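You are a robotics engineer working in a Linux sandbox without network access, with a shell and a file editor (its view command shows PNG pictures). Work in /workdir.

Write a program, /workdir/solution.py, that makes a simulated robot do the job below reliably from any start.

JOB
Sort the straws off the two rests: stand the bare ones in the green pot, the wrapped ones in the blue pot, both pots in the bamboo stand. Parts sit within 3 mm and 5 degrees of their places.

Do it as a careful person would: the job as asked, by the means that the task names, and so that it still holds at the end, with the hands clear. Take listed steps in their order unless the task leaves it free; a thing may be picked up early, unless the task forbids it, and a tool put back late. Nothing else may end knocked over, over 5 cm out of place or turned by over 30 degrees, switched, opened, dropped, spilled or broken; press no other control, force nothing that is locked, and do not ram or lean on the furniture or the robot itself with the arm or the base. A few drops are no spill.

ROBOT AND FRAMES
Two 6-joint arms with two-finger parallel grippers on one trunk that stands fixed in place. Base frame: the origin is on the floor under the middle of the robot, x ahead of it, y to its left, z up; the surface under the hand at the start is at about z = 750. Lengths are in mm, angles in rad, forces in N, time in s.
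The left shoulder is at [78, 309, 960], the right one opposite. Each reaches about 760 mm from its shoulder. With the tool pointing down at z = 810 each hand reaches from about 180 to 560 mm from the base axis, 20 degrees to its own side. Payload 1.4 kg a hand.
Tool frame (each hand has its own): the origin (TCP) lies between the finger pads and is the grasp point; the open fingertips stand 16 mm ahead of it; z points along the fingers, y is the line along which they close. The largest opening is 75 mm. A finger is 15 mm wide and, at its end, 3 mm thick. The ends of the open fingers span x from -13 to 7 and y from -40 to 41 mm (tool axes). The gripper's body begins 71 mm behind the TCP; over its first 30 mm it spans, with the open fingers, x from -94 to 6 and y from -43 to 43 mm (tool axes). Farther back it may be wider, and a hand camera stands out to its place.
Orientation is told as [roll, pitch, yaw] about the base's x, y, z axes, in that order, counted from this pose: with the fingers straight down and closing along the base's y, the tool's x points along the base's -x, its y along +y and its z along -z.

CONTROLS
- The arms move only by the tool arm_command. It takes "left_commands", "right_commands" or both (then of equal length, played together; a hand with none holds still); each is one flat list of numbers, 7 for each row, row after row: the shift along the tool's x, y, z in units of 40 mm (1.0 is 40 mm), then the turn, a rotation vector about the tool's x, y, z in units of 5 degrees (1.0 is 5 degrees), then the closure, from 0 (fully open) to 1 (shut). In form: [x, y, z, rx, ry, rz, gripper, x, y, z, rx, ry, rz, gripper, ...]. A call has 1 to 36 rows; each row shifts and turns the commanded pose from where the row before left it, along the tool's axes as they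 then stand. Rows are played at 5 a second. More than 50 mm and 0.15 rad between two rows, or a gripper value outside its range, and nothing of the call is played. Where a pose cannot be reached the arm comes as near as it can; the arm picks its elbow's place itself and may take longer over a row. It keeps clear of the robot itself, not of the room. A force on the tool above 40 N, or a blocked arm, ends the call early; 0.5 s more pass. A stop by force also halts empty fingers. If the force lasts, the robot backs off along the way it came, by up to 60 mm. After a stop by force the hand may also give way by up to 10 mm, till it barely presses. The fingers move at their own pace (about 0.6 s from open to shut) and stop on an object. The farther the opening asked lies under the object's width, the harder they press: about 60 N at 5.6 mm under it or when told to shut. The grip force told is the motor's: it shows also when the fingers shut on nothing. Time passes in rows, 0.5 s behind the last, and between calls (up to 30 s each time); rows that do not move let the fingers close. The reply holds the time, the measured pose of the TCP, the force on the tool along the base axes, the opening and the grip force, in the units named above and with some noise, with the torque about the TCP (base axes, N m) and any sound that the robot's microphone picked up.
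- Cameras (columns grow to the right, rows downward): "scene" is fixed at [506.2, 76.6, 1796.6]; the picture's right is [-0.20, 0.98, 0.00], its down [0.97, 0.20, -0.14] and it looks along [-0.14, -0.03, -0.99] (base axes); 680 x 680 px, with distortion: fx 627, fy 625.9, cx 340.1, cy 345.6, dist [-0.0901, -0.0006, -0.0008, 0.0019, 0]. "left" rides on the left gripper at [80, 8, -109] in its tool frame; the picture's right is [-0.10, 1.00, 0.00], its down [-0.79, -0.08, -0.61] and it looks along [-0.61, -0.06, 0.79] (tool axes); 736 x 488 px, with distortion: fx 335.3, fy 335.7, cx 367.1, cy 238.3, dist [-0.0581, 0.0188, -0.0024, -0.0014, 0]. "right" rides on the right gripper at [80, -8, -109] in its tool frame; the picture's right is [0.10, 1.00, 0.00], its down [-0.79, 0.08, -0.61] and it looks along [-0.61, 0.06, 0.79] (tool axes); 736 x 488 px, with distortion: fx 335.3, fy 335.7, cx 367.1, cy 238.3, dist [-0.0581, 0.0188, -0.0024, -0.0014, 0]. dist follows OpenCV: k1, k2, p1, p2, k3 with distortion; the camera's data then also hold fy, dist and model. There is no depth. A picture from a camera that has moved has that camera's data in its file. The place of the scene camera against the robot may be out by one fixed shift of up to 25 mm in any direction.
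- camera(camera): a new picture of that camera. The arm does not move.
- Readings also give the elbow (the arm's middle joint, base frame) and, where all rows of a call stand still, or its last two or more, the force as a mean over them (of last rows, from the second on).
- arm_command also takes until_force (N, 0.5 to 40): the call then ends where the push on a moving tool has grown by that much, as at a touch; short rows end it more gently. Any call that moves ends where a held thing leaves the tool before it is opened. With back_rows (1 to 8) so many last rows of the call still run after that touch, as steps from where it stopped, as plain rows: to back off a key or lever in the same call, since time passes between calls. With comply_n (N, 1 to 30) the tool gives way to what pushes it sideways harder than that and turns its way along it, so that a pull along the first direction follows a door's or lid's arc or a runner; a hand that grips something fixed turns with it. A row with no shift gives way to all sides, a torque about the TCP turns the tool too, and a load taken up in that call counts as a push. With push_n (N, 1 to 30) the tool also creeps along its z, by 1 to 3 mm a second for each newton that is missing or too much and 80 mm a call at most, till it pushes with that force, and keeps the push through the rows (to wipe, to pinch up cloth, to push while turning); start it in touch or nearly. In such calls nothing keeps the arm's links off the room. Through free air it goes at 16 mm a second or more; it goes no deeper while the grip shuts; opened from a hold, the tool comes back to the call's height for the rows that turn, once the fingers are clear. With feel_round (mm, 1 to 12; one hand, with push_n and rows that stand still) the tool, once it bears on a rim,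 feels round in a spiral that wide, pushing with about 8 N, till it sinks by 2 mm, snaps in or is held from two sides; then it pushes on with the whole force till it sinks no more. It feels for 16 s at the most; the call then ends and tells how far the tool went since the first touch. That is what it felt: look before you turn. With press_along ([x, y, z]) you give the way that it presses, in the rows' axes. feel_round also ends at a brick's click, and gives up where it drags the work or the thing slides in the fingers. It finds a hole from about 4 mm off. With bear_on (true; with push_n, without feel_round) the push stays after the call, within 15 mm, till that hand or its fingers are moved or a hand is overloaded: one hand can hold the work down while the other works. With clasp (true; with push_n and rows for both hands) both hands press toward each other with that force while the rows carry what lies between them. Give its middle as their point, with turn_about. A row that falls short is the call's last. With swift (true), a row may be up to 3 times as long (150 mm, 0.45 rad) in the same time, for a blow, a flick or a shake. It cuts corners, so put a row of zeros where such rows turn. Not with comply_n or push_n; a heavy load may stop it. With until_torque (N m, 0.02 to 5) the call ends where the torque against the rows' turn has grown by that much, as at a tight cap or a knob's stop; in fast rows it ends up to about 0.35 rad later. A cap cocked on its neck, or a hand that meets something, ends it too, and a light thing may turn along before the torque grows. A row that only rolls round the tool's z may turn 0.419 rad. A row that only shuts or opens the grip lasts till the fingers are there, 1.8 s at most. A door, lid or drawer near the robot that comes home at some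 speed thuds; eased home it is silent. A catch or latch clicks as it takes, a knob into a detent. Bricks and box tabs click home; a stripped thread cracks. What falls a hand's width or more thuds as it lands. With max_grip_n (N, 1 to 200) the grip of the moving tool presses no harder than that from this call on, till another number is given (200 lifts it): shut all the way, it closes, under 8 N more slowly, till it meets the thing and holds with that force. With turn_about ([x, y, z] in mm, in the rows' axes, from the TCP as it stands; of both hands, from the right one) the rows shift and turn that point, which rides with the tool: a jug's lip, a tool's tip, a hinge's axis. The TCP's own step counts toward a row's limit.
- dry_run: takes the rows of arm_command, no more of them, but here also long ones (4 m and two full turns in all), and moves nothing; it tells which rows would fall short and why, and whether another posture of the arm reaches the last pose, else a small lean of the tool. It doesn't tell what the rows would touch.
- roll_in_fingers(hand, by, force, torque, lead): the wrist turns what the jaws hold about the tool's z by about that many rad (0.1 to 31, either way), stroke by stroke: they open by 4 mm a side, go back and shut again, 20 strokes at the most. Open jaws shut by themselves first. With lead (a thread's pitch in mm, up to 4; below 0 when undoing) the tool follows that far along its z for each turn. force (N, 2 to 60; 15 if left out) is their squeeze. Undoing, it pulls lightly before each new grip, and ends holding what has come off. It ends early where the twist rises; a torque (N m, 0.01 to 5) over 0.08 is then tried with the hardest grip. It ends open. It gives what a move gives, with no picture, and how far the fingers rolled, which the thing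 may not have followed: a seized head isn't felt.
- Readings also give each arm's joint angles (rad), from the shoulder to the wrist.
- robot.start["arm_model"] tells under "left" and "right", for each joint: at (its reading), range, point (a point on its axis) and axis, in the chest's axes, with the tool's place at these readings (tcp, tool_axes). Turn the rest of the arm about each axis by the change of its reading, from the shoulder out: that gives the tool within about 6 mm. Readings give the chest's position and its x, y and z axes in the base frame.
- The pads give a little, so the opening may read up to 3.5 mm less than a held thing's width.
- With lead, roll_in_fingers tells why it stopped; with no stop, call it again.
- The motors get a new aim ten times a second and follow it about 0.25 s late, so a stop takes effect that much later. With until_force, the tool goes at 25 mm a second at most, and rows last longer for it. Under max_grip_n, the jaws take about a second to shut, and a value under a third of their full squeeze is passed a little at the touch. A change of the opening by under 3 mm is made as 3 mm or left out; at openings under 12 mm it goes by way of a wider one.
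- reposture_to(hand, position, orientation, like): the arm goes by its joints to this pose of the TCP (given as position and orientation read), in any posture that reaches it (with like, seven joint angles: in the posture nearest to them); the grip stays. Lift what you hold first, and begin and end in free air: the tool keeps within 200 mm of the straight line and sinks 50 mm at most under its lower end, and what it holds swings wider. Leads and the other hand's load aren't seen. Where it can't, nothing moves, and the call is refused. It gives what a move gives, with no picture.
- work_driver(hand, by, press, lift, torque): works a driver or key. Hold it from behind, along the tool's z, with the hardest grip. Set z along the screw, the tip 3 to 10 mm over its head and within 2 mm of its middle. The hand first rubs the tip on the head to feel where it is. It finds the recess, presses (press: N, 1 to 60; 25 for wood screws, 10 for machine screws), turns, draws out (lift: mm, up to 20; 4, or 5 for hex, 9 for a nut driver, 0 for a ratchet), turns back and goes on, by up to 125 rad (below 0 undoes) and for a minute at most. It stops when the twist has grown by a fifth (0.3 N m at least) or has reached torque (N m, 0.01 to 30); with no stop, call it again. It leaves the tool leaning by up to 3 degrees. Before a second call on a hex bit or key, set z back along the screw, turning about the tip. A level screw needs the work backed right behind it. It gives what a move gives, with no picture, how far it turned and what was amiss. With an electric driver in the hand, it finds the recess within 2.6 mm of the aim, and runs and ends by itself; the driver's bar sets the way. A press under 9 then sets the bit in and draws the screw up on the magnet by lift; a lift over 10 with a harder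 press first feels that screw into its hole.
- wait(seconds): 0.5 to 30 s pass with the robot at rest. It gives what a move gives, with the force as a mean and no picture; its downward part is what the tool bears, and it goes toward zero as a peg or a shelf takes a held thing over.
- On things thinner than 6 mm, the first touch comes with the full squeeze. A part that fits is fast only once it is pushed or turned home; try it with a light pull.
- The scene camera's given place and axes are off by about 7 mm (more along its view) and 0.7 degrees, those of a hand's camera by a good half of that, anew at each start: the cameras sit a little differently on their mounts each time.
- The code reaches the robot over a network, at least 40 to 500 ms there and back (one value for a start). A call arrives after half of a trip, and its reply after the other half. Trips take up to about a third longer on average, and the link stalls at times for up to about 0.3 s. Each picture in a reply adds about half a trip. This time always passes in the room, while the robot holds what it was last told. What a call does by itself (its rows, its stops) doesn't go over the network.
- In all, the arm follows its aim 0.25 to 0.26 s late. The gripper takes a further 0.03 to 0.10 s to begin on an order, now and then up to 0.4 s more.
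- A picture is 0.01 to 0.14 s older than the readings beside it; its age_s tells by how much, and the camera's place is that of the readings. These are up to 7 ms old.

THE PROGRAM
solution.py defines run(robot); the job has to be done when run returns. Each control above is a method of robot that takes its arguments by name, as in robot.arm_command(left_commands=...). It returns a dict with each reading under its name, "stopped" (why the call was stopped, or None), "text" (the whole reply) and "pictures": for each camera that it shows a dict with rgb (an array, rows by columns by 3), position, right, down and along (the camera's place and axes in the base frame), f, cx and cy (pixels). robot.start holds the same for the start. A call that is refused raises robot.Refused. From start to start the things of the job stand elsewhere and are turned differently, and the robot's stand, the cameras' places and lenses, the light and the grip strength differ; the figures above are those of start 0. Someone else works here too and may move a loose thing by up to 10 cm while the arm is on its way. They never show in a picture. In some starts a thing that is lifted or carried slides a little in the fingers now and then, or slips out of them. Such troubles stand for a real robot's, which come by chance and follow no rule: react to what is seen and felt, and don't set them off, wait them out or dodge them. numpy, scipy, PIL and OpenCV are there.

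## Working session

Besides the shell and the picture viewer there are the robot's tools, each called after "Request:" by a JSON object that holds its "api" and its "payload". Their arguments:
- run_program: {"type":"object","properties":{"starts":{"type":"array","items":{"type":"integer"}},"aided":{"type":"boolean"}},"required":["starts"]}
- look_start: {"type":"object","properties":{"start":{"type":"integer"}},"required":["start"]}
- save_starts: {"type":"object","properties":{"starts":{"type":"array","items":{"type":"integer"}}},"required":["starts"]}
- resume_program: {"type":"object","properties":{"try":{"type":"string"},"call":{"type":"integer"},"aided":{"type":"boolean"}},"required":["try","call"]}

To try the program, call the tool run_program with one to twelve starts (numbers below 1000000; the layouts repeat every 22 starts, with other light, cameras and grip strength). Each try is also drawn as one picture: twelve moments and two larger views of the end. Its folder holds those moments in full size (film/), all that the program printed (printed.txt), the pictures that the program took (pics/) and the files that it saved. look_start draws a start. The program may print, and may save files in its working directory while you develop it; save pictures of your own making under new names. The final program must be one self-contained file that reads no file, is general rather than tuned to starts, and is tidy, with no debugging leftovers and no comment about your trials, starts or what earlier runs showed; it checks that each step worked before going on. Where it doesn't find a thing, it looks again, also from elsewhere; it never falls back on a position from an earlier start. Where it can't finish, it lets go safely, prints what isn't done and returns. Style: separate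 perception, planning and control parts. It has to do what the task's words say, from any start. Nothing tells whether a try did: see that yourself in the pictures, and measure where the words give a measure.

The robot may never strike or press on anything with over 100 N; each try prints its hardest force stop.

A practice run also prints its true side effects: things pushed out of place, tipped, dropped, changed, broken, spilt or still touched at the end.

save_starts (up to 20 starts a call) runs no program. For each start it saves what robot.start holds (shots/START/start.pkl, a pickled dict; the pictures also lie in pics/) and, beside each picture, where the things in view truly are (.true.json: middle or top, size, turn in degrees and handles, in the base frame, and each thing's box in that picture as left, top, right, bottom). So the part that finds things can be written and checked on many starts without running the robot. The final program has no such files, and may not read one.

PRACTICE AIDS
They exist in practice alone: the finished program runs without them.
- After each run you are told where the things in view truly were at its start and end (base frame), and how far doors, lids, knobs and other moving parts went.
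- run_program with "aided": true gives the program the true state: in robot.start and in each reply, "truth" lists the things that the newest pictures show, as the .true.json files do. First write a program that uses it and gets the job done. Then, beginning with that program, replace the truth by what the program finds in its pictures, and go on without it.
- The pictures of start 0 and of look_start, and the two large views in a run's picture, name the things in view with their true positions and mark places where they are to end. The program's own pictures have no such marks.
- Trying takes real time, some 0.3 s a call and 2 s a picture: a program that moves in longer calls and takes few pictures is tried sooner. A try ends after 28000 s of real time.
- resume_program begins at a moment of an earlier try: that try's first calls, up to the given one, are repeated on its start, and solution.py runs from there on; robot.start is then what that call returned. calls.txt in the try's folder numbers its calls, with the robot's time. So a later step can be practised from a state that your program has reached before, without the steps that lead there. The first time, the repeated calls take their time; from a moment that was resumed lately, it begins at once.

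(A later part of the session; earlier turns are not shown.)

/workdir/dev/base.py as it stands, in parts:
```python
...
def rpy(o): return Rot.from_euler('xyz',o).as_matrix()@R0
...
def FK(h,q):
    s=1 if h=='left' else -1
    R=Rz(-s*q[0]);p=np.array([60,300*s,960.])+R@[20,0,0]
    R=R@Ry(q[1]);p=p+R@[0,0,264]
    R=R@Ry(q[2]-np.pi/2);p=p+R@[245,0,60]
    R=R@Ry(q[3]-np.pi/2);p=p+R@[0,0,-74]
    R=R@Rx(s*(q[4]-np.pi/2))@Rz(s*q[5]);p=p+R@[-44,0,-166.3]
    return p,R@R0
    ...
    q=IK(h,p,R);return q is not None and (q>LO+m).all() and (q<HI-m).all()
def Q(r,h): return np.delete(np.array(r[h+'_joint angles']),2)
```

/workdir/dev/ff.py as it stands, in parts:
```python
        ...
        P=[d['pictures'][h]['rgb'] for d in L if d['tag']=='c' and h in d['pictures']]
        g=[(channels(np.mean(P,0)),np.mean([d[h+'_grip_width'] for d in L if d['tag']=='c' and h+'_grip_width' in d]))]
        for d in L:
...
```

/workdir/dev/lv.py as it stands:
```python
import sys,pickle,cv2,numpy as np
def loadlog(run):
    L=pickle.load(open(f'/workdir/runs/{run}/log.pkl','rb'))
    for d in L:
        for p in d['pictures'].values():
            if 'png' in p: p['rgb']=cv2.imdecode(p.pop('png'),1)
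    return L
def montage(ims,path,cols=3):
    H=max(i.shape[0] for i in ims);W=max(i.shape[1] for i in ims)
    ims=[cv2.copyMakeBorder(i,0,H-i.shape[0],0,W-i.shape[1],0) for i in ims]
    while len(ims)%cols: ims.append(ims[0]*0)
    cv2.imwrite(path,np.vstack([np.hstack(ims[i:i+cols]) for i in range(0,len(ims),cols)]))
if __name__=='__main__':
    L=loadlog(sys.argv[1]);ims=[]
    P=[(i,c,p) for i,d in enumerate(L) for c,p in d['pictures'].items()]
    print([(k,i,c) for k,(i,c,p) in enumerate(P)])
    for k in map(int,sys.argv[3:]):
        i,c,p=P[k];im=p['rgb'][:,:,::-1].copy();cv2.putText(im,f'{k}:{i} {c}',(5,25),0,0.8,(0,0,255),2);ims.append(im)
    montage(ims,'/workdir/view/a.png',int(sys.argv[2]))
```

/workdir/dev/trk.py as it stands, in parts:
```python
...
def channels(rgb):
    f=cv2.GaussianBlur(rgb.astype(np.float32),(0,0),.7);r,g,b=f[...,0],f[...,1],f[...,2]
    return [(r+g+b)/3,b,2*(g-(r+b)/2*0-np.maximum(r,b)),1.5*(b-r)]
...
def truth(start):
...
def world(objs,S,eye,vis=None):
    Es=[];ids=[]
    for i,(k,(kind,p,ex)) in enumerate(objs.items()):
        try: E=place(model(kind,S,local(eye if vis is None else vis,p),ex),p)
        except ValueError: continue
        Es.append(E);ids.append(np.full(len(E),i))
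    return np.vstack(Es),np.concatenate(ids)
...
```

```bash
cd /workdir; python - <<'E'
import sys;sys.path.insert(0,'/workdir/dev')
from trk import *
L=loadlog('005_start8')
P=[d['pictures']['left']['rgb'][:,:,::-1] for d in L if d['tag']=='look' and 'left' in d['pictures']]
F=[d['pictures']['left']['rgb'][:,:,::-1] for d in L if d['tag']=='finger' and 'left' in d['pictures']]
montage([P[0],P[3],F[2],F[3]],'/workdir/view/a.png',2)
for d in L:
    if 'left_position' in d and d['tag']=='c':
        h='left';print(np.array(d[h+'_position'])-d['cmd'][h][0],np.degrees(Rot.from_matrix(rpy(d[h+'_orientation'])@d['cmd'][h][1].T).as_rotvec()),d[h+'_force'])
E
```

```text
[-0.4 -0.7 -0.2] [-0.2  -0.14  0.43] [-0.2, -0.3, 0.4]
[0.9 0.2 0. ] [-0.21 -0.23 -0.11] [-4.4, 1.4, -2.5]
[0.  0.  0.8] [-0.06  0.12 -0.2 ] [1.5, -1.3, 1.6]
[ 1.2  0.3 -1. ] [0.28 0.1  0.5 ] [3.8, -2.2, -0.4]
[ 0.1 -1.7 -1.1] [-0.42  0.17 -0.32] [3.5, -1.2, 0.8]
[-0.2  1.8  0. ] [0.29 0.   0.52] [-4.8, -0.2, -0.4]
[-1.9  0.8  0.5] [0.11 0.02 0.3 ] [-4.9, -0.3, -0.3]
[-1.3 -0.9 -1.4] [-0.26  0.48  0.38] [2.9, -0.2, 0.6]
[ 0.2  1.  -0.5] [ 0.48 -0.12 -0.11] [-3.6, -1.2, -0.1]
[-1.3 -1.8 -1.4] [-0.09  0.27 -0.21] [-3.2, 1.8, -1.3]
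[-0.5 -0.5 -0.7] [-0.09  0.27 -0.1 ] [1.7, 0.3, 1.0]
[-0.6  0.3 -0.8] [0.09 0.38 0.22] [0.9, -0.9, 1.0]
[-1.4 -0.9 -0.8] [ 0.21  0.43 -0.55] [-2.2, 1.4, -0.5]
[-0.2 -1.8  0. ] [-0.13 -0.08  0.35] [-3.1, 0.3, -2.2]
[-0.2 -0.1  0.6] [ 0.64 -0.07  0.43] [0.2, -1.5, 1.3]
[-2.1  1.  -1.7] [0.54 0.44 0.55] [3.8, 0.7, 1.0]
[ 0.3 -0.9  0.4] [-0.44  0.28 -0.22] [0.4, -1.2, 0.5]
[-1.5  0.6 -1.2] [0.46 0.54 0.32] [2.9, 0.0, 2.1]
```

View /workdir/view/a.png

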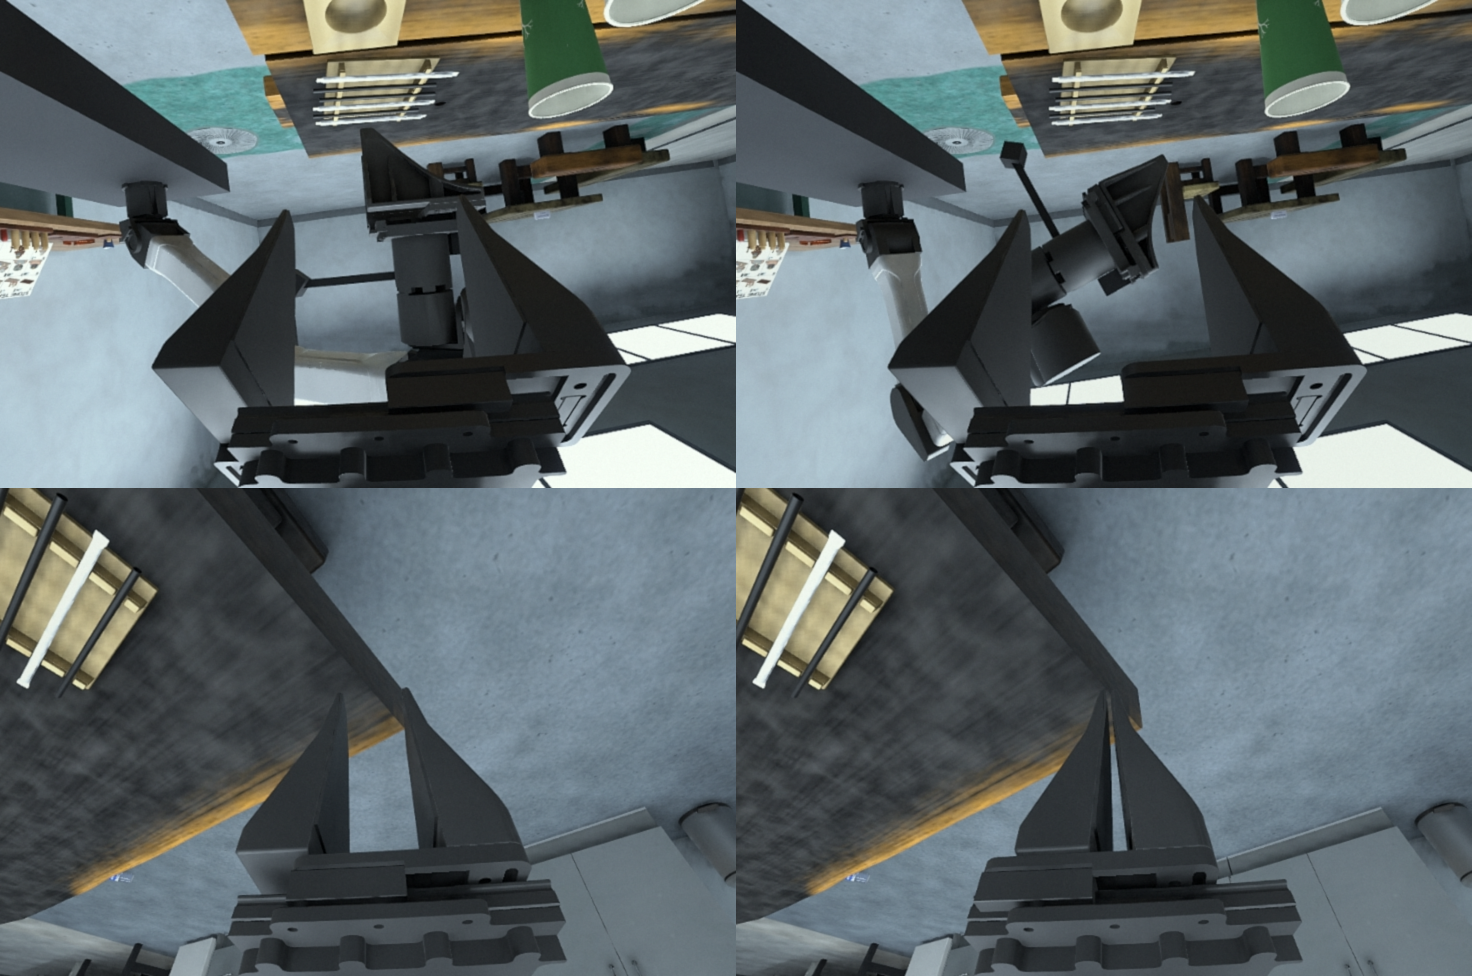

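```bash
mkdir -p /workdir/dev/src; cd /workdir/dev/src; cat > 1_geometry.py <<'E'
"""Sort straws into two pots and stand the pots in the bamboo stand.

The parts of the file, in order: geometry, models of the things, perception,
planning, control and the task. Lengths are in mm and angles in rad.
"""
import itertools

import cv2
import numpy as np
from scipy.ndimage import gaussian_filter1d, map_coordinates, maximum_filter1d
from scipy.spatial import ConvexHull
from scipy.spatial.transform import Rotation

# ============================================================================
# Geometry: poses, convex shapes and the arms' kinematics
# ============================================================================

TABLE = 750.0
DEG = np.pi / 180
UP = np.array([0.0, 0.0, 1.0])
HANDS = ("left", "right")
SIDE = {"left": 1, "right": -1}
TOOL_DOWN = np.diag([-1.0, 1.0, -1.0, 1.0])
FULL_OPENING = 75.0
JOINT_LOW = np.array([-2.583, -1.536, 0.62, -1.536, 0.035, -2.059])  # the elbow stays a little bent
JOINT_HIGH = np.array([3.019, 2.059, 3.054, 1.536, 3.107, 2.059])


def unit(vector):
    return vector / (np.linalg.norm(vector, axis=-1, keepdims=True) + 1e-12)


def shift(x=0.0, y=0.0, z=0.0):
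    pose = np.eye(4)
    pose[:3, 3] = x, y, z
    return pose


def turn(axis, angle):
    i, j = {"x": (1, 2), "y": (2, 0), "z": (0, 1)}[axis]
    pose = np.eye(4)
    pose[i, i] = pose[j, j] = np.cos(angle)
    pose[j, i] = np.sin(angle)
    pose[i, j] = -pose[j, i]
    return pose


def inverse(pose):
    result = np.eye(4)
    result[:3, :3] = pose[:3, :3].T
    result[:3, 3] = -pose[:3, :3].T @ pose[:3, 3]
    return result


def apply(pose, points):
    return np.asarray(points, float) @ pose[:3, :3].T + pose[:3, 3]


def from_twist(twist):
    """The pose given by a rotation vector and a shift."""
    pose = shift(*twist[3:])
    pose[:3, :3] = Rotation.from_rotvec(twist[:3]).as_matrix()
    return pose


def to_twist(pose):
    return np.r_[Rotation.from_matrix(pose[:3, :3]).as_rotvec(), pose[:3, 3]]


def from_axes(axes, origin):
    pose = shift(*origin)
    pose[:3, :3] = Rotation.from_matrix(np.transpose(axes)).as_matrix()
    return pose


def between(first, second, share):
    return first @ from_twist(to_twist(inverse(first) @ second) * share)


def tool_pose(point, heading, pitch):
    """Fingers down at pitch 0, level along the heading at a quarter turn."""
    return shift(*point) @ turn("z", heading) @ turn("y", -pitch) @ TOOL_DOWN


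def bearing(vector):
    return np.arctan2(vector[1], vector[0])


def box(xs, ys, zs):
    return np.array(list(itertools.product(xs, ys, zs)), float)


def ring(radius, height, angles):
    return np.stack([radius * np.cos(angles), radius * np.sin(angles), np.full(len(angles), height)], 1)


def rings(*levels):
    """Corners of a round shape about z, from (radius, height) pairs."""
    return np.vstack([ring(radius, height, np.arange(16) * np.pi / 8) for radius, height in levels])


class Convex:
    """A convex solid, kept as its corners and its bounding planes."""

    def __init__(self, corners):
        self.corners = np.asarray(corners, float)
        self.planes = np.unique(ConvexHull(self.corners).equations.round(5), axis=0)

    def heights(self, points):
        return points @ self.planes[:, :3].T + self.planes[:, 3]

    def distance(self, points):
        """Never more than the true distance; negative inside."""
        return self.heights(points).max(-1)

    def blocks(self, points, eye, margin):
        """Which lines of sight from the eye to the points cross the solid, grown by the margin."""
        start = self.heights(eye) - margin
        slope = self.heights(points) - margin - start
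        crossing = -start / np.where(abs(slope) < 1e-9, 1e-9, slope)
        enter = np.where(slope < 0, crossing, 0).max(-1)
        leave = np.where(slope >= 0, crossing, 1).min(-1)
        return np.maximum(enter, 0) < np.minimum(leave, 1)


# What the readings miss, with its spread: joint offsets, place and tilt of the arm's base,
# sag of three joints, link lengths, and a remainder at the tool that changes with the posture.
OFFSET, BASE, SAG, LINK, REMAINDER = slice(0, 6), slice(6, 11), slice(11, 14), slice(14, 17), slice(17, 23)
ERROR_SPREAD = np.r_[np.array([0.5, 1.5, 3.5, 2.0, 1.2, 2.5]) * DEG, 12, 5, 5, 0.3 * DEG, 0.7 * DEG,
                     np.array([0.7, 0.7, 0.5]) * DEG, 1.5, 1.5, 1.5, np.full(3, 0.15 * DEG), np.full(3, 0.6)]
NO_ERROR = np.zeros(len(ERROR_SPREAD))


def arm_base(side):
    return np.array([60.0, 300.0 * side, 960.0])


def arm_frames(side, joints, error=NO_ERROR):
    """Frames of the shoulder, the elbow, the wrist and the tool."""
    levers = np.sin(np.cumsum(joints[1:4]))
    q = joints + error[OFFSET]
    q[1:4] += error[SAG] * levers
    base, link = error[BASE], error[LINK]
    shoulder = (shift(*(arm_base(side) + base[:3])) @ turn("x", base[3]) @ turn("y", base[4])
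                @ turn("z", -side * q[0]) @ shift(20) @ turn("y", q[1]))
    elbow = shoulder @ shift(z=264 + link[0]) @ turn("y", q[2] - np.pi / 2)
    wrist = elbow @ shift(245 + link[1], 0, 60) @ turn("y", q[3] - np.pi / 2)
    tool = (wrist @ shift(z=-74) @ turn("x", side * (q[4] - np.pi / 2)) @ turn("z", side * q[5])
            @ shift(-44, 0, link[2] - 166.3) @ TOOL_DOWN)
    if error[REMAINDER].any():
        tool = tool @ from_twist(error[REMAINDER])
    return shoulder, elbow, wrist, tool


def ideal_joints(side, pose):
    """Joint angles of an arm without errors for a tool pose, or None beyond its reach."""
    centre = apply(pose, [44, 0, -166.3]) - 88 * pose[:3, 0] - arm_base(side)
    azimuth = bearing(centre)
    wrist = turn("z", -azimuth) @ pose @ TOOL_DOWN
    pitch = np.arctan2(wrist[0, 2], wrist[2, 2])
    out = np.hypot(centre[0], centre[1]) - 20 + 74 * np.sin(pitch)
    rise = centre[2] + 74 * np.cos(pitch)
    upper, fore, span = 264.0, np.hypot(245, 60), np.hypot(out, rise)
    if not 50 < span < upper + fore:
        return None
    shoulder = np.arctan2(out, rise) - np.arccos((upper ** 2 + span ** 2 - fore ** 2) / (2 * upper * span))
    elbow = np.arccos((span ** 2 - upper ** 2 - fore ** 2) / (2 * upper * fore)) + np.arctan2(60, 245)
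    return np.array([-side * azimuth, shoulder, elbow, pitch + np.pi - shoulder - elbow,
                     np.pi / 2 - side * np.arcsin(np.clip(wrist[1, 2], -1, 1)),
                     side * np.arctan2(wrist[1, 0], wrist[1, 1])])


def solve_joints(side, pose, error, rounds=3):
    """Joint readings at which the tool truly has the pose, or None outside the joints' range."""
    aim = shift(*-error[BASE][:3]) @ pose
    for _ in range(rounds):
        joints = ideal_joints(side, aim)
        if joints is None:
            return None
        joints = joints - error[OFFSET]
        aim = pose @ inverse(arm_frames(side, joints, error)[3]) @ aim
    inside = (joints > JOINT_LOW + 0.05).all() and (joints < JOINT_HIGH - 0.05).all()
    return joints if inside else None


E
sed -i 's/centre = apply(pose, \[44, 0, -166.3\]) - 88 \* pose\[:3, 0\] - arm_base(side)/centre = apply(pose, [-44, 0, -166.3]) - arm_base(side)/' 1_geometry.py
cd /workdir; python - <<'E'
exec(open('dev/src/1_geometry.py').read())
import sys,time;sys.path.insert(0,'dev')
import base
rng=np.random.default_rng(0)
for h in HANDS:
    q=np.array([.2,.5,1.3,.9,1.4,.3]);T=arm_frames(SIDE[h],q)[3];p,R=base.FK(h,q);print(abs(T[:3,3]-p).max(),abs(T[:3,:3]-R).max(),ideal_joints(SIDE[h],T)-q)
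    e=rng.normal(size=23)*ERROR_SPREAD
    for r in(2,3,4):
        t0=time.time();qq=solve_joints(SIDE[h],T,e,r);print(time.time()-t0,to_twist(inverse(T)@arm_frames(SIDE[h],qq,e)[3]))
print(tool_pose([0,0,0],.3,.4)[:3,:3]-base.pose(.3/DEG,.4/DEG))
E
```

```text
0.0 0.0 [-0.  0. -0.  0.  0.  0.]
0.0004334449768066406 [ 0.    0.   -0.   -0.11 -0.19 -0.32]
0.00040459632873535156 [-0.    0.   -0.   -0.01 -0.    0.01]
0.0004944801330566406 [-0. -0.  0. -0.  0.  0.]
0.0 0.0 [-0.  0. -0.  0.  0.  0.]
0.00030303001403808594 [-0.   -0.   -0.    0.06  0.01  0.04]
0.0005848407745361328 [ 0.  0.  0. -0.  0.  0.]
0.0005004405975341797 [-0. -0. -0.  0.  0. -0.]
[[ 0. -0.  0.]
 [ 0.  0.  0.]
 [-0. -0. -0.]]
```

```bash
cd /workdir/dev/src; cat > 2_models.py <<'E'
# ============================================================================
# Models of the things: their solids, and the edges that they show in a picture
# ============================================================================

GREY, WHITE, GREEN, BLUE = range(4)  # picture channels in which edges are sought


def edge_rows(points, tangents, brighter, channel):
    """One row for each edge point: place, direction, way to the brighter side, channel."""
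    columns = [np.broadcast_to(column, points.shape) for column in (points, tangents, brighter)]
    return np.hstack(columns + [np.full((len(points), 1), channel)])


def line_edge(start, end, count, brighter, channel=GREY):
    start, end = np.array(start, float), np.array(end, float)
    points = start + (np.arange(count)[:, None] + 0.5) / count * (end - start)
    return edge_rows(points, unit(end - start), np.array(brighter, float), channel)


def arc_edge(centre, radius, angles, outward, upward, channel=GREY):
    out = ring(1.0, 0.0, angles)
    return edge_rows(centre + radius * out, np.cross(UP, out), outward * out + upward * UP, channel)


class Body:
    """Something rigid whose pose in its parent's frame is estimated."""

    size = 6
    parts = ()

    def __init__(self, name, state, parent=None):
        self.name, self.state, self.parent = name, state, parent

    @property
    def pose(self):
        return self.state if self.parent is None else self.parent.pose @ self.state

    @property
    def place(self):
        return self.pose[:3, 3]

    def lineage(self):
        return [self] + ([] if self.parent is None else self.parent.lineage())

    def moved(self, state, step):
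        return state @ from_twist(step)

    def motion(self):
        """The twist of the body, in its own frame, for a unit step of each of its unknowns."""
        return np.eye(6)

    def edges(self, eye):
        return np.zeros((0, 10))

    def distance(self, points):
        local = apply(inverse(self.pose), points)
        return np.min([part.distance(local) for part in self.parts], axis=0)


class Stand(Body):
    """The bamboo block; x runs along it."""

    HALF_LENGTH, HALF_WIDTH, HEIGHT = 124.9, 51.8, 30.0
    HOLE_OFFSET, HOLE_RADIUS, HOLE_FLOOR = 62.4, 32.4, 6.0
    PATTERN_HEIGHT, PATTERN_TURNS = HEIGHT, np.arange(0, 180, 4) * DEG
    parts = (Convex(box((-HALF_LENGTH, HALF_LENGTH), (-HALF_WIDTH, HALF_WIDTH), (0, HEIGHT))),)

    def holes(self):
        """Middles of the two holes' floors, from right to left."""
        holes = apply(self.pose, [[way * self.HOLE_OFFSET, 0, self.HOLE_FLOOR] for way in (-1, 1)])
        return holes[np.argsort(holes[:, 1])]

    def edges(self, eye):
        x, y, z = self.HALF_LENGTH, self.HALF_WIDTH, self.HEIGHT
        rows = []
        for way in (-1, 1):
            rows += [line_edge([5 - x, way * y, z], [x - 5, way * y, z], 24, [0, -way, 0]),
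                     line_edge([way * x, 5 - y, z], [way * x, y - 5, z], 12, [-way, 0, 0]),
                     arc_edge([way * self.HOLE_OFFSET, 0, z], self.HOLE_RADIUS, np.arange(24) * np.pi / 12, 1, 0)]
        return np.vstack(rows)

    @classmethod
    def pattern(cls, x, y):
        """Brightness from above, and where it counts."""
        outside = np.maximum(abs(x) - cls.HALF_LENGTH, abs(y) - cls.HALF_WIDTH)
        hole = np.hypot(abs(x) - cls.HOLE_OFFSET, y) < cls.HOLE_RADIUS
        return (outside < 0) * (1 - 0.45 * hole), outside < 14


class Rest(Body):
    """A plate with two notched ribs; the straws lie along its y."""

    HALF_X, HALF_Y, PLATE = 94.9, 84.9, 5.7
    RIB_OFFSET, RIB_HALF, RIB_TOP = 65.0, 3.9, 22.0
    NOTCHES, STRAW_HEIGHT = 31.0 * (np.arange(6) - 2.5), 21.8
    PATTERN_HEIGHT, PATTERN_TURNS = 10.0, np.arange(0, 180, 4) * DEG
    parts = (Convex(box((-HALF_X, HALF_X), (-HALF_Y, HALF_Y), (0, PLATE))),
             Convex(box((-HALF_X, HALF_X), (RIB_OFFSET - RIB_HALF, RIB_OFFSET + RIB_HALF), (0, RIB_TOP))),
             Convex(box((-HALF_X, HALF_X), (-RIB_OFFSET - RIB_HALF, RIB_HALF - RIB_OFFSET), (0, RIB_TOP))))

    def edges(self, eye):
        x, y, z = self.HALF_X, self.HALF_Y, self.PLATE
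        rows = []
        for way in (-1, 1):
            if way * eye[0] < x:
                rows.append(line_edge([way * x, -50, z], [way * x, 50, z], 10, [-way, 0, 0]))
            if way * eye[1] < y + 0.3 * eye[2]:
                rows.append(line_edge([8 - x, way * y, z], [x - 8, way * y, z], 22, [0, -way, 0]))
            for tooth, flank in itertools.product(self.NOTCHES[1:] - 15.5, (-1, 1)):
                rib = way * self.RIB_OFFSET + flank * self.RIB_HALF
                rows.append(line_edge([tooth - 7, rib, self.RIB_TOP], [tooth + 7, rib, self.RIB_TOP], 2, [0, -flank, 0]))
        points = np.vstack(rows)
        shaded = self.parts[1].blocks(points[:, :3], eye, 1.5) | self.parts[2].blocks(points[:, :3], eye, 1.5)
        return points[~shaded | (points[:, 2] > z)]

    @classmethod
    def pattern(cls, x, y):
        outside = np.maximum(abs(x) - cls.HALF_X, abs(y) - cls.HALF_Y)
        notch = abs(x[..., None] - cls.NOTCHES).min(-1) < 8
        rib = abs(abs(y) - cls.RIB_OFFSET) < cls.RIB_HALF
        return (outside < 0) * (1 + 0.4 * rib), (outside < 14) & ~notch


class Pot(Body):
    """A tapered paper pot; its origin is the middle of its foot."""

    FOOT_RADIUS, TOP_RADIUS, RIM_RADIUS, HEIGHT, FLOOR = 28.06, 40.2, 41.2, 148.4, 6.0
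    BAND = (9.4, 135.7)
    PATTERN_HEIGHT, PATTERN_TURNS = HEIGHT, (0.0,)
    parts = (Convex(rings((FOOT_RADIUS, 0), (RIM_RADIUS, HEIGHT))),)

    def __init__(self, name, state, parent=None):
        super().__init__(name, state, parent)
        self.colour, self.straws = None, []

    @classmethod
    def radius(cls, height):
        return cls.FOOT_RADIUS + (cls.TOP_RADIUS - cls.FOOT_RADIUS) * height / cls.HEIGHT

    def edges(self, eye):
        facing, ratio = bearing(eye), self.radius(eye[2]) / np.hypot(eye[0], eye[1])
        rows = [np.zeros((0, 10))]
        if self.colour is not None and ratio < 0.7:
            half = np.arccos(ratio)
            for out in ring(1.0, 0.0, facing + np.array([-half, half])):
                low, high = (out * self.radius(z) + z * UP for z in (15, 128))
                rows.append(line_edge(low, high, 14, -out, self.colour))
            angles = facing + np.linspace(-0.7, 0.7, 10) * half
            for height, upward in zip(self.BAND, (1, -1)):
                if abs(eye[2] - height) < 2 * np.hypot(eye[0], eye[1]):
                    rows.append(arc_edge(height * UP, self.radius(height), angles, 0, upward, self.colour))
        if eye[2] > self.HEIGHT + 30:
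            angles = facing + np.pi + np.linspace(-1, 1, 32) * (1.3 if eye[2] < 600 else 3.04)
            rows.append(arc_edge(self.HEIGHT * UP, self.RIM_RADIUS, angles, -1, 0, WHITE))
        return np.vstack(rows)

    @classmethod
    def pattern(cls, x, y):
        outside = np.hypot(x, y) - cls.RIM_RADIUS
        return (outside < 0) * (1 + 0.5 * (outside > -5)), (outside < 12) & (outside > -18)


class Straw(Body):
    """A bare (black) or wrapped (white) straw along its own z."""

    def __init__(self, wrapped, state, parent=None):
        super().__init__("wrapped straw" if wrapped else "bare straw", state, parent)
        self.wrapped = wrapped
        self.radius, self.half = (3.9, 110.0) if wrapped else (3.4, 100.0)
        self.parts = (Convex(rings((self.radius, -self.half), (self.radius, self.half))),)

    @property
    def axis(self):
        return self.pose[:3, 2]

    def ends(self):
        return apply(self.pose, [-self.half * UP, self.half * UP])

    def edges(self, eye):
        across = unit(np.cross(UP, eye))
        brighter, channel = (-1, WHITE) if self.wrapped else (1, GREY)
        reach = 56 if isinstance(self.parent, Rest) else self.half - 14
        return np.vstack([line_edge(out * self.radius - reach * UP, out * self.radius + reach * UP,
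                                    int(reach / 7), brighter * out, channel) for out in (across, -across)])


class Fingers(Body):
    """The outline of the fully open fingers, from which a hand camera's mount is measured."""

    # Stretches of one finger's outline (x, y beyond its pad, z), points on each, way to the background.
    OUTLINE = (((5.4, -0.2, 14.7), (5.8, 2.7, 15.4), 2, (0, 0, 1)),
               ((5.8, 2.7, 15.4), (5.9, 7.6, -12.0), 8, (0, 1, 0)),
               ((5.9, 7.6, -12.0), (6.0, 22.1, -46.9), 12, (0, 1, 0)),
               ((1.0, 0.1, 15.2), (-5.4, 0.1, 14.8), 2, (0, -1, 0)),
               ((-5.4, 0.1, 14.8), (-19.4, 0.2, -0.7), 8, (0, -1, 0)),
               ((-19.4, 0.2, -0.7), (-49.2, 2.4, -32.6), 8, (0, -1, 0)))

    def edges(self, eye):
        pad = np.array([0, FULL_OPENING / 2, 0])
        return np.vstack([line_edge((pad + start) * mirror, (pad + end) * mirror, count, mirror * way)
                          for start, end, count, way in self.OUTLINE
                          for mirror in np.array([[1, 1, 1], [1, -1, 1]])])


class Hand(Body):
    """A gripper on its arm; the unknowns are the errors of the arm's readings."""

    size = len(ERROR_SPREAD)
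    # One finger in two convex pieces (x, y beyond its pad, z).
    FINGER = (np.vstack([box((6.5, -8), (0, 3), (16,)), box((6.5, -31), (0, 8), (-12,))]),
              np.vstack([box((6.5, -31), (0, 8), (-12,)), box((6.5, -52), (0, 17), (-33,)),
                         box((6.5, -92), (0, 26), (-54, -66))]))
    BODY = Convex(box((8, -96), (-52, 52), (-55, -82)))
    MOTORS = Convex(box((-12, -76), (-32, 32), (-82, -200)))
    LENS = Convex(box((64, 98), (-22, 22), (-126, -94)))
    STALK = Convex(box((-12, 70), (-14, 14), (-122, -104)))
    UPPER_ARM = Convex(box((-40, 40), (-45, 45), (-30, 300)))
    FOREARM = Convex(box((-35, 285), (-45, 45), (-35, 100)))
    WRIST = Convex(box((-45, 45), (-45, 45), (-110, 35)))

    def __init__(self, name):
        super().__init__(name, NO_ERROR)
        self.side, self.joints, self.opening = SIDE[name], None, FULL_OPENING

    @property
    def pose(self):
        return arm_frames(self.side, self.joints, self.state)[3]

    @property
    def parts(self):
        return self.fingers(self.opening) + [self.BODY, self.MOTORS, self.LENS, self.STALK]

    @classmethod
    def fingers(cls, opening):
        return [Convex((piece + [0, opening / 2, 0]) * [1, way, 1]) for piece in cls.FINGER for way in (1, -1)]

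    def links(self, joints):
        """The arm's links, each as a pose and a solid."""
        return list(zip(arm_frames(self.side, joints, self.state), (self.UPPER_ARM, self.FOREARM, self.WRIST)))

    def moved(self, state, step):
        return state + step

    def motion(self):
        back = inverse(self.pose)
        steps = np.diag(ERROR_SPREAD * 1e-3)
        twists = [to_twist(back @ arm_frames(self.side, self.joints, self.state + step)[3]) for step in steps]
        return np.transpose(twists) / np.diag(steps)


E
cat > 3_perception.py <<'E'
# ============================================================================
# Perception: pictures, the estimate of the world, and finding things
# ============================================================================


def spread(turns, shifts):
    """Standard deviations of a pose, from degrees and millimetres."""
    return np.r_[np.broadcast_to(turns, 3) * DEG, np.broadcast_to(shifts, 3)]


def picture_pose(picture):
    return from_axes([picture["right"], picture["down"], picture["along"]], picture["position"])


def read_pose(reply, hand):
    pose = shift(*reply[hand + "_position"])
    pose[:3, :3] = Rotation.from_euler("xyz", reply[hand + "_orientation"]).as_matrix()
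    return pose @ TOOL_DOWN


class View:
    """A picture together with the camera that took it."""

    def __init__(self, picture, camera):
        self.lens, self.camera = picture, camera
        self.rgb = cv2.GaussianBlur(np.asarray(picture["rgb"], np.float32), (0, 0), 0.7)
        red, green, blue = np.moveaxis(self.rgb, -1, 0)
        self.channels = ((red + green + blue) / 3, blue, 2 * (green - np.maximum(red, blue)), 1.5 * (blue - red))

    def project(self, points):
        """Pixels of points in the world; far outside the picture for those that it cannot show."""
        local = apply(inverse(self.camera.pose), points)
        x, y = np.moveaxis(local[..., :2] / np.maximum(local[..., 2:], 1), -1, 0)
        k1, k2, p1, p2, _ = self.lens["dist"]
        square = x * x + y * y
        gain = 1 + k1 * square + k2 * square ** 2
        pixels = np.stack([self.lens["f"] * (x * gain + 2 * p1 * x * y + p2 * (square + 2 * x * x)) + self.lens["cx"],
                           self.lens["fy"] * (y * gain + 2 * p2 * x * y + p1 * (square + 2 * y * y)) + self.lens["cy"]], -1)
        return np.where(((local[..., 2] > 20) & (square < 2.2))[..., None], pixels, -1e3)

    def inside(self, pixels, border=4):
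        return ((pixels > border) & (pixels < np.array(self.rgb.shape[1::-1]) - border - 1)).all(-1)

    def sample(self, channel, pixels):
        return map_coordinates(self.channels[channel], [pixels[..., 1], pixels[..., 0]], order=1, mode="nearest")

    def steps(self, pixels, normals, channels, reach):
        """The rise in brightness across each edge, at offsets up to the reach along its normal."""
        offsets = np.arange(-reach - 1, reach + 1.01, 0.5)
        tangents = normals[:, ::-1] * [1, -1]
        spots = (pixels[:, None, None] + offsets[:, None, None] * normals[:, None, None]
                 + np.array([-1.5, 0, 1.5])[:, None] * tangents[:, None, None])
        profiles = np.zeros(spots.shape[:2])
        for channel in np.unique(channels):
            profiles[channels == channel] = self.sample(int(channel), spots[channels == channel]).mean(-1)
        return offsets[2:-2], profiles[:, 4:] - profiles[:, :-4]


class Outline:
    """The edges that some bodies should show in a view, and how they shift with the unknowns."""

    def __init__(self, world, view, bodies):
        eye = view.camera.place
        rows, owners = [], []
        for index, body in enumerate(bodies):
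            pose = body.pose
            local = body.edges(apply(inverse(pose), eye))
            rows.append(np.hstack([apply(pose, local[:, :3]), local[:, 3:6] @ pose[:3, :3].T,
                                   local[:, 6:9] @ pose[:3, :3].T, local[:, 9:]]))
            owners += [index] * len(local)
        rows, owners = np.vstack(rows), np.array(owners, int)
        shown = world.visible(view, rows[:, :3], [bodies[index] for index in owners])
        rows, self.owners = rows[shown], owners[shown]
        points, self.channels = rows[:, :3], rows[:, 9]
        self.pixels = view.project(points)
        flow = np.stack([view.project(points + 0.1 * axis) - self.pixels for axis in np.eye(3)], -1) / 0.1
        self.normals = unit(np.einsum("nij,nj->ni", flow, rows[:, 3:6])[:, ::-1] * [1, -1])
        self.normals *= np.sign(np.einsum("ni,nij,nj->n", self.normals, flow, rows[:, 6:9]))[:, None]
        gradient = np.einsum("ni,nij->nj", self.normals, flow)
        self.jacobian = np.zeros((len(points), len(world.covariance)))
        for body, slot in world.slots().items():
            carried = np.array([body in other.lineage() for other in bodies], float)[self.owners]
            sign = carried - (body in view.camera.lineage())
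            if sign.any():
                pose = body.pose
                pull = gradient @ pose[:3, :3]
                twists = np.hstack([np.cross(apply(inverse(pose), points), pull), pull])
                self.jacobian[:, slot] = sign[:, None] * twists @ body.motion()


class World:
    """A Kalman filter over the poses of all things and cameras and the errors of both arms."""

    EDGE_NOISE, EDGE_STEP, INLIER = 0.8, 7.0, 1.3

    def __init__(self, start):
        self.bodies, self.covariance = [], np.zeros((0, 0))
        self.random = np.random.default_rng(0)
        self.hands = {name: self.add(Hand(name), ERROR_SPREAD) for name in HANDS}
        self.note(start)
        scene = Body("scene", picture_pose(start["pictures"]["scene"]))
        self.cameras = {"scene": self.add(scene, spread(0.6, 11))}
        for name, hand in self.hands.items():
            mount = inverse(read_pose(start, name)) @ picture_pose(start["pictures"][name])
            self.cameras[name] = self.add(Body(name + " camera", mount, hand), spread(0.3, 3.5))

    def note(self, reply):
        for name, hand in self.hands.items():
            hand.joints = np.delete(np.array(reply[name + "_joint angles"], float), 2)
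            hand.opening = float(np.clip(reply[name + "_grip_width"], 0, FULL_OPENING))

    def all(self, kind):
        return [body for body in self.bodies if isinstance(body, kind)]

    def things(self):
        return self.all((Stand, Rest, Pot, Straw))

    def slots(self):
        ends = np.cumsum([body.size for body in self.bodies])
        return {body: slice(end - body.size, end) for body, end in zip(self.bodies, ends)}

    def add(self, body, deviation):
        self.bodies.append(body)
        self.covariance = np.pad(self.covariance, (0, body.size))
        self.loosen(body, deviation)
        return body

    def remove(self, body):
        slot = self.slots()[body]
        self.covariance = np.delete(np.delete(self.covariance, slot, 0), slot, 1)
        self.bodies.remove(body)

    def loosen(self, body, deviation):
        slot = self.slots()[body]
        self.covariance[slot, slot] += np.diag(np.square(deviation) + 1e-12)

    def put(self, body, pose, deviation, parent=None):
        """Give a body a new pose in the world, forgetting what was known of the old one."""
        if body in self.bodies:
            self.remove(body)
        body.parent, body.state = parent, pose if parent is None else inverse(parent.pose) @ pose
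        return self.add(body, deviation)

    def snapshot(self):
        return {body: (body.state, body.parent) for body in self.bodies}, self.covariance.copy()

    def restore(self, snapshot):
        self.bodies, self.covariance = list(snapshot[0]), snapshot[1].copy()
        for body, (state, parent) in snapshot[0].items():
            body.state, body.parent = state, parent

    def visible(self, view, points, owners=None):
        """Which points lie in the picture with nothing known in front of them."""
        shown = view.inside(view.project(points))
        eye = view.camera.place
        owners = [None] * len(points) if owners is None else owners
        solids = [(body, body.pose, part) for body in self.things() for part in body.parts]
        for hand in self.hands.values():
            own = view.camera.parent is hand
            pose = hand.pose
            solids += [(hand, pose, part) for part in (hand.parts[:-2] if own else hand.parts)]
            solids += [] if own else [(hand, *link) for link in hand.links(hand.joints)]
        for body, pose, part in solids:
            subject = shown & np.array([owner is not body and not isinstance(owner, Fingers) for owner in owners], bool)
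            margin = 0.7 if not isinstance(body, Hand) else 1.5 if view.camera.parent is body else 6.0
            back = inverse(pose)
            shown[subject] = ~part.blocks(apply(back, points[subject]), apply(back, eye), margin)
        return shown

    def observe(self, view, bodies=None):
        """Fit the estimate to a view. For each body in it, tell the share of its edges that was found."""
        bodies = self.things() if bodies is None else bodies
        if view.camera.parent is not None:
            self._renew_remainder(view.camera.parent)
        before = self.snapshot()
        shares = self._fit(view, bodies)
        missed = [body for body, share in shares.items() if share < FOUND]
        if missed:
            self.restore(before)
            others = [body for body in shares if body not in missed]
            if others:
                self._fit(view, others)
        return shares

    def _renew_remainder(self, hand):
        index = np.arange(len(self.covariance))[self.slots()[hand]][REMAINDER]
        self.covariance[index, :] = self.covariance[:, index] = 0
        self.covariance[index, index] = ERROR_SPREAD[REMAINDER] ** 2

    def _fit(self, view, bodies):
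        root = np.linalg.cholesky(self.covariance)
        slots, states = self.slots(), {body: body.state for body in self.bodies}

        def outline_at(guess):
            step = root @ guess
            for body, slot in slots.items():
                body.state = body.moved(states[body], step[slot])
            return Outline(self, view, bodies)

        guess = np.zeros(len(root))
        outline = outline_at(guess)
        if len(outline.pixels) < 8:
            return {}
        for scale in (1.0, 0.3):
            if len(outline.pixels) >= 8:
                guess = guess + scale * self._search(view, outline, outline.jacobian @ root * scale)
                outline = outline_at(guess)
        doubt = np.eye(len(root)) * 0.01
        for width in (6.0, 4.0, 3.0, 2.5):
            slopes = outline.jacobian @ root
            widths = np.minimum(np.hypot(width, 2 * np.sqrt(((slopes @ doubt) * slopes).sum(1))), 10)
            offsets, found = self._nearest_edges(view, outline, widths)
            step = np.zeros(len(root))
            for _ in range(5):
                weights = found / (1 + ((offsets - slopes @ step) * 4 / widths) ** 2) / self.EDGE_NOISE ** 2
                doubt = np.linalg.inv(slopes.T @ (slopes * weights[:, None]) + np.eye(len(root)))
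                step = doubt @ (slopes.T @ (weights * offsets) - guess)
            guess = guess + step
            outline = outline_at(guess)
        covariance = root @ doubt @ root.T
        self.covariance = (covariance + covariance.T) / 2
        offsets, found = self._nearest_edges(view, outline, np.full(len(outline.pixels), 3.0))
        found &= abs(offsets) < self.INLIER
        return {body: found[outline.owners == index].mean() for index, body in enumerate(bodies)
                if (outline.owners == index).sum() >= 10}

    def _search(self, view, outline, slopes):
        """Seek, by ever narrower random draws, the step that lays the most edges on the picture's."""
        reach = int(min(3 * np.linalg.norm(slopes, axis=1).max(), 70))
        if reach < 4:
            return np.zeros(slopes.shape[1])
        offsets, steps = view.steps(outline.pixels, outline.normals, outline.channels, reach + 6)
        steps = np.clip(steps, 0, 30)
        ways = np.linalg.svd(slopes, full_matrices=False)[2][:10]
        slopes, rows = slopes @ ways.T, np.arange(len(steps))
        mean, scatter = np.zeros(len(ways)), np.eye(len(ways))
        for blur in (9, 7, 5, 3, 2)[0 if reach > 15 else 2:]:
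            support = gaussian_filter1d(maximum_filter1d(steps, 2 * blur + 1, axis=1), blur, axis=1)
            draws = self.random.multivariate_normal(mean, scatter, 2500 if reach > 15 else 600)
            columns = np.clip(((draws @ slopes.T - offsets[0]) * 2).round().astype(int), 0, len(offsets) - 1)
            scores = support[rows, columns].mean(1) - 0.02 * (draws ** 2).sum(1)
            best = draws[np.argsort(-scores)[:40]]
            mean, scatter = best[:10].mean(0), 1.5 * np.cov(best.T)
        return mean @ ways

    def _nearest_edges(self, view, outline, widths):
        offsets, steps = view.steps(outline.pixels, outline.normals, outline.channels, 12)
        peaks = (steps[:, 1:-1] >= steps[:, :-2]) & (steps[:, 1:-1] >= steps[:, 2:])
        nearness = np.exp(-0.5 * (offsets[1:-1] / widths[:, None]) ** 2)
        best = (steps[:, 1:-1] * peaks * nearness).argmax(1) + 1
        before, peak, after = (steps[np.arange(len(steps)), best + k] for k in (-1, 0, 1))
        offset = offsets[best] + 0.5 * np.clip(0.5 * (before - after) / np.minimum(before - 2 * peak + after, -1e-6), -1, 1)
        return offset, (peak > self.EDGE_STEP) & (abs(offset) < 1.5 * widths)


FOUND = 0.45  # share of its edges that shows a thing to be where it was expected
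ON_TABLE = spread((0, 0, 3), (5, 5, 0))
WORK_AREA = ((200.0, 900.0), (-700.0, 700.0))
TOP_STEP = 2.5


def top_view(world, view, height, area, channel=GREY, step=TOP_STEP):
    """The view laid flat on a level plane: values, where no arm hides them, and the plane's points."""
    xs, ys = np.meshgrid(np.arange(*area[0], step), np.arange(*area[1], step), indexing="ij")
    points = np.stack([xs, ys, np.full(xs.shape, TABLE + height)], -1)
    pixels = view.project(points)
    clear = view.inside(pixels) & ~arm_mask(world, view)[tuple(
        np.clip(pixels[..., k].round().astype(int), 0, view.rgb.shape[1 - k] - 1) for k in (1, 0))]
    return view.sample(channel, pixels).astype(np.float32), clear, points


def arm_mask(world, view):
    """The pixels that the arms cover."""
    mask = np.zeros(view.rgb.shape[:2], np.uint8)
    back = inverse(view.camera.pose)
    for hand in world.hands.values():
        own = view.camera.parent is hand
        solids = [(hand.pose, part) for part in (hand.parts[:-3] if own else hand.parts)]
        for pose, part in solids + ([] if own else hand.links(hand.joints)):
            corners = apply(back @ pose, part.corners)
            if corners[:, 2].min() > 5:
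                pixels = corners[:, :2] / corners[:, 2:] * view.lens["f"] + [view.lens["cx"], view.lens["cy"]]
                exact = view.project(apply(pose, part.corners))
                pixels = np.where(exact > -1e3, exact, pixels)
                cv2.fillConvexPoly(mask, cv2.convexHull(pixels.astype(np.int32)), 1)
    return cv2.dilate(mask, np.ones((7, 7), np.uint8)) > 0


def candidates(world, view, kind, area, count):
    """Poses on the table at which the view from above is most like that kind of thing."""
    rim = 60 if kind is Pot else 150
    area = [(low - rim, high + rim) for low, high in area]
    values, clear, points = top_view(world, view, kind.PATTERN_HEIGHT, area, WHITE if kind is Pot else GREY)
    if not clear.any():
        return []
    values[~clear] = np.median(values[clear])
    values += world.random.normal(0, 3, values.shape).astype(np.float32)
    half = int(rim / TOP_STEP)
    xs, ys = np.mgrid[-half:half + 1, -half:half + 1] * TOP_STEP
    scores = []
    for angle in kind.PATTERN_TURNS:
        pattern, counts = kind.pattern(xs * np.cos(angle) + ys * np.sin(angle), ys * np.cos(angle) - xs * np.sin(angle))
        scores.append(cv2.matchTemplate(values, pattern.astype(np.float32), cv2.TM_CCOEFF_NORMED,
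                                        mask=counts.astype(np.float32)))
    scores, points = np.nan_to_num(scores), points[half:-half, half:-half]
    poses = []
    while len(poses) < count and scores.max() > 0.4:
        angle, row, column = np.unravel_index(scores.argmax(), scores.shape)
        poses.append(shift(*points[row, column, :2], TABLE) @ turn("z", kind.PATTERN_TURNS[angle]))
        scores[:, np.linalg.norm(points - points[row, column], axis=-1) < 45] = 0
    return poses


def locate(world, view, body, area=WORK_AREA):
    """Find a stand, a rest or a pot anywhere in the area, and enter it in the world."""
    rivals = [other.place for other in world.all(type(body)) if other is not body]
    before, best = world.snapshot(), (FOUND + 0.1, None)
    for pose in candidates(world, view, type(body), area, 3 + len(rivals)):
        if any(np.linalg.norm(pose[:2, 3] - place[:2]) < 60 for place in rivals):
            continue
        world.put(body, pose, ON_TABLE)
        share = world.observe(view, [body]).get(body, 0)
        if share > best[0] + (0.15 if best[1] else 0):
            best = share, world.snapshot()
        world.restore(before)
    if best[1]:
        world.restore(best[1])
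    return best[1] is not None


def notch_contents(world, view, rest):
    """For each notch of a rest: "bare", "wrapped", "empty", or None where it is hidden."""
    contents = []
    for notch in rest.NOTCHES:
        line = np.array([[notch, y, rest.STRAW_HEIGHT] for y in np.linspace(-45, 45, 13)])
        points = apply(rest.pose, [line + [offset, 0, 0] for offset in (0, -11, 11)])
        seen = ~arm_mask(world, view)[tuple(np.clip(view.project(points[0]), 0, np.array(view.rgb.shape[1::-1]) - 1)
                                            .astype(int).T[::-1])] & view.inside(view.project(points[0]))
        if seen.sum() < 5:
            contents.append(None)
            continue
        middle, *beside = view.sample(WHITE, view.project(points))[:, seen]
        ratio = np.median(middle / np.maximum(np.max(beside, axis=0), 1))
        contents.append("bare" if ratio < 0.62 else "wrapped" if ratio > 1.3 else "empty")
    return contents


def wall_colour(world, view, pot):
    """GREEN or BLUE if the pot's wall clearly shows that colour in the view."""
    facing = bearing(apply(inverse(pot.pose), view.camera.place))
    points = apply(pot.pose, np.vstack([ring(pot.radius(z), z, facing + np.linspace(-0.6, 0.6, 5))
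                                        for z in range(30, 125, 12)]))
    points = points[world.visible(view, points, [pot] * len(points))]
    if len(points) < 12:
        return None
    columns, rows = view.project(points).round().astype(int).T
    red, green, blue = np.median(view.rgb[rows, columns], axis=0) + 1
    if green > 1.2 * red and green > 1.1 * blue:
        return GREEN
    return BLUE if blue > 1.45 * red and blue > 1.15 * green else None


E
cd /workdir; cat > dev/lib.py <<'E'
import sys,glob,pickle,json,time
sys.path.insert(0,'/workdir/dev')
for f in sorted(glob.glob('/workdir/dev/src/*.py')): exec(compile(open(f).read(),f,'exec'))
np.set_printoptions(precision=2,suppress=True,linewidth=170)
from lv import montage,loadlog
def load(s): return pickle.load(open(f'/workdir/shots/{s}/start.pkl','rb'))
from trk import truth
def draw(world,view,bodies=None):
    im=np.clip(view.lens['rgb'],0,255).astype(np.uint8)[:,:,::-1].copy()
    o=Outline(world,view,bodies or world.things());d,f=world._nearest_edges(view,o,np.full(len(o.pixels),3.))
    for p,g in zip(o.pixels,f&(abs(d)<1.3)): cv2.circle(im,tuple((p*8).astype(int)),9,(0,255,0) if g else (0,0,255),-1,cv2.LINE_AA,3)
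    return im
E
cat > dev/t1.py <<'E'
from lib import *
ims=[]
for s in map(int,sys.argv[1:]):
    t0=time.time();d=load(s);w=World(d);v=View(d['pictures']['scene'],w.cameras['scene']);tr=truth(s)
    out=[]
    for b in (Stand('stand',None),Rest('r1',None),Rest('r2',None),Pot('p1',None),Pot('p2',None)):
        if locate(w,v,b):
            e=min((np.linalg.norm(x[1][:2]-b.place[:2]),k) for k,x in tr.items())
            out.append(f"{b.name}:{e[1] if e[0]<40 else b.place[:2].round()} {e[0]:.0f}"+(' '+''.join((c or '?')[0] for c in notch_contents(w,v,b)) if isinstance(b,Rest) else ''))
        else: out.append(b.name+' NONE')
    print(s,out,[round(x,2) for x in w.observe(v).values()],'%.1fs'%(time.time()-t0));ims.append(draw(w,v))
montage(ims[:6],'/workdir/view/a.png',3)
E
cd dev; python t1.py $(seq 0 21)
```

```text
0 ['stand:[473.  25.] 139', 'r1:restL 27 bwbbwb', 'r2:restR 29 wbwbbw', 'p1:blue 27', 'p2:green 27'] [np.float64(1.0), np.float64(0.97), np.float64(0.88), np.float64(1.0), np.float64(1.0)] 7.3s
1 ['stand:stand 38', 'r1:restR 35 wewbbw', 'r2:restL 38 bwbewe', 'p1:green 37', 'p2:blue 39'] [np.float64(1.0), np.float64(1.0), np.float64(1.0), np.float64(1.0), np.float64(1.0)] 7.2s
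2 ['stand:stand 18', 'r1:restL 20 bwbbwb', 'r2:restR 20 wbwbbw', 'p1:green 22', 'p2:blue 24'] [np.float64(1.0), np.float64(0.97), np.float64(1.0), np.float64(1.0), np.float64(1.0)] 7.3s
3 ['stand:stand 9', 'r1:restL 9 bwbbwb', 'r2:restR 10 wbwbbw', 'p1:blue 9', 'p2:green 10'] [np.float64(1.0), np.float64(1.0), np.float64(1.0), np.float64(1.0), np.float64(1.0)] 7.5s
4 ['stand:[395. -80.] 192', 'r1:restL 1 bwbbwb', 'r2:restR 4 wbwbbw', 'p1:blue 3', 'p2:green 3'] [np.float64(1.0), np.float64(1.0), np.float64(1.0), np.float64(1.0), np.float64(1.0)] 7.9s
5 ['stand:[473. -40.] 179', 'r1:restR 27 wbwbbw', 'r2:restL 23 bwbbwb', 'p1:green 24', 'p2:blue 24'] [np.float64(1.0), np.float64(0.94), np.float64(0.96), np.float64(1.0), np.float64(1.0)] 7.3s
6 ['stand:[ 507. -115.] 192', 'r1:restR 19 wbwbbw', 'r2:restL 18 bwbbwe', 'p1:green 19', 'p2:blue 18'] [np.float64(1.0), np.float64(0.98), np.float64(1.0), np.float64(1.0), np.float64(1.0)] 6.7s
7 ['stand:stand 14', 'r1:[425. 234.] 199 bwbbwb', 'r2:restR 16 weweew', 'p1:blue 15', 'p2:green 14'] [np.float64(1.0), np.float64(1.0), np.float64(0.98), np.float64(1.0), np.float64(0.97)] 6.9s
8 ['stand:stand 7', 'r1:restR 8 wewebw', 'r2:restL 7 eweewe', 'p1:green 7', 'p2:blue 6'] [np.float64(1.0), np.float64(1.0), np.float64(1.0), np.float64(1.0), np.float64(1.0)] 6.8s
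9 ['stand:[474. -30.] 155', 'r1:restR 28 wbwbbw', 'r2:restL 32 wbeebe', 'p1:green 28', 'p2:blue 27'] [np.float64(1.0), np.float64(0.98), np.float64(0.88), np.float64(1.0), np.float64(1.0)] 6.7s
10 ['stand:[505. -93.] 125', 'r1:restL 16 bwbbwb', 'r2:[ 574. -336.] 246 wbwbbw', 'p1:green 16', 'p2:blue 15'] [np.float64(1.0), np.float64(0.96), np.float64(0.96), np.float64(1.0), np.float64(1.0)] 6.4s
11 ['stand:[500. -48.] 163', 'r1:[ 572. -288.] 246 wbwbbw', 'r2:restL 21 bwbbwb', 'p1:blue 18', 'p2:green 18'] [np.float64(1.0), np.float64(1.0), np.float64(1.0), np.float64(1.0), np.float64(1.0)] 6.7s
12 ['stand:stand 12', 'r1:[417. 199.] 233 bwbbwb', 'r2:restR 12 wbwbbw', 'p1:blue 14', 'p2:green 13'] [np.float64(1.0), np.float64(1.0), np.float64(0.99), np.float64(1.0), np.float64(1.0)] 6.7s
13 ['stand:[513. -50.] 189', 'r1:restR 25 wbwbbw', 'r2:restL 30 bwbbwe', 'p1:green 27', 'p2:blue 28'] [np.float64(1.0), np.float64(0.99), np.float64(0.98), np.float64(1.0), np.float64(1.0)] 6.7s
14 ['stand:stand 22', 'r1:restL 21 bwbbwb', 'r2:restR 25 wbwbbw', 'p1:blue 23', 'p2:green 24'] [np.float64(1.0), np.float64(0.99), np.float64(0.98), np.float64(1.0), np.float64(1.0)] 7.0s
15 ['stand:stand 15', 'r1:restL 15 bwbbwb', 'r2:restR 16 wbwbbw', 'p1:blue 16', 'p2:green 16'] [np.float64(1.0), np.float64(1.0), np.float64(0.99), np.float64(1.0), np.float64(1.0)] 6.9s
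16 ['stand:[420.   7.] 180', 'r1:restL 26 bwbbwb', 'r2:restR 29 wbwbbw', 'p1:green 27', 'p2:blue 26'] [np.float64(1.0), np.float64(0.99), np.float64(0.99), np.float64(1.0), np.float64(1.0)] 7.1s
17 ['stand:[ 453. -130.] 168', 'r1:restR 11 wbwbbw', 'r2:restL 6 bwbbwe', 'p1:green 9', 'p2:blue 8'] [np.float64(1.0), np.float64(0.95), np.float64(1.0), np.float64(1.0), np.float64(0.91)] 6.6s
18 ['stand:stand 10', 'r1:restR 10 wbweew', 'r2:[493. 198.] 282 bwbbwe', 'p1:blue 11', 'p2:green 11'] [np.float64(1.0), np.float64(0.99), np.float64(0.97), np.float64(1.0), np.float64(1.0)] 6.8s
19 ['stand:stand 22', 'r1:[366. 187.] 234 bwbbwb', 'r2:restR 24 wbwbbw', 'p1:blue 21', 'p2:green 22'] [np.float64(1.0), np.float64(0.98), np.float64(1.0), np.float64(1.0), np.float64(1.0)] 7.2s
20 ['stand:stand 12', 'r1:[480. 158.] 290 bwbbwb', 'r2:restR 12 wbwbbw', 'p1:blue 12', 'p2:green 12'] [np.float64(1.0), np.float64(1.0), np.float64(1.0), np.float64(1.0), np.float64(1.0)] 7.7s
21 ['stand:[440. -40.] 216', 'r1:restR 12 wbwbbw', 'r2:restL 10 bwbbwb', 'p1:green 12', 'p2:blue 12'] [np.float64(1.0), np.float64(1.0), np.float64(0.99), np.float64(1.0), np.float64(1.0)] 7.3s
```

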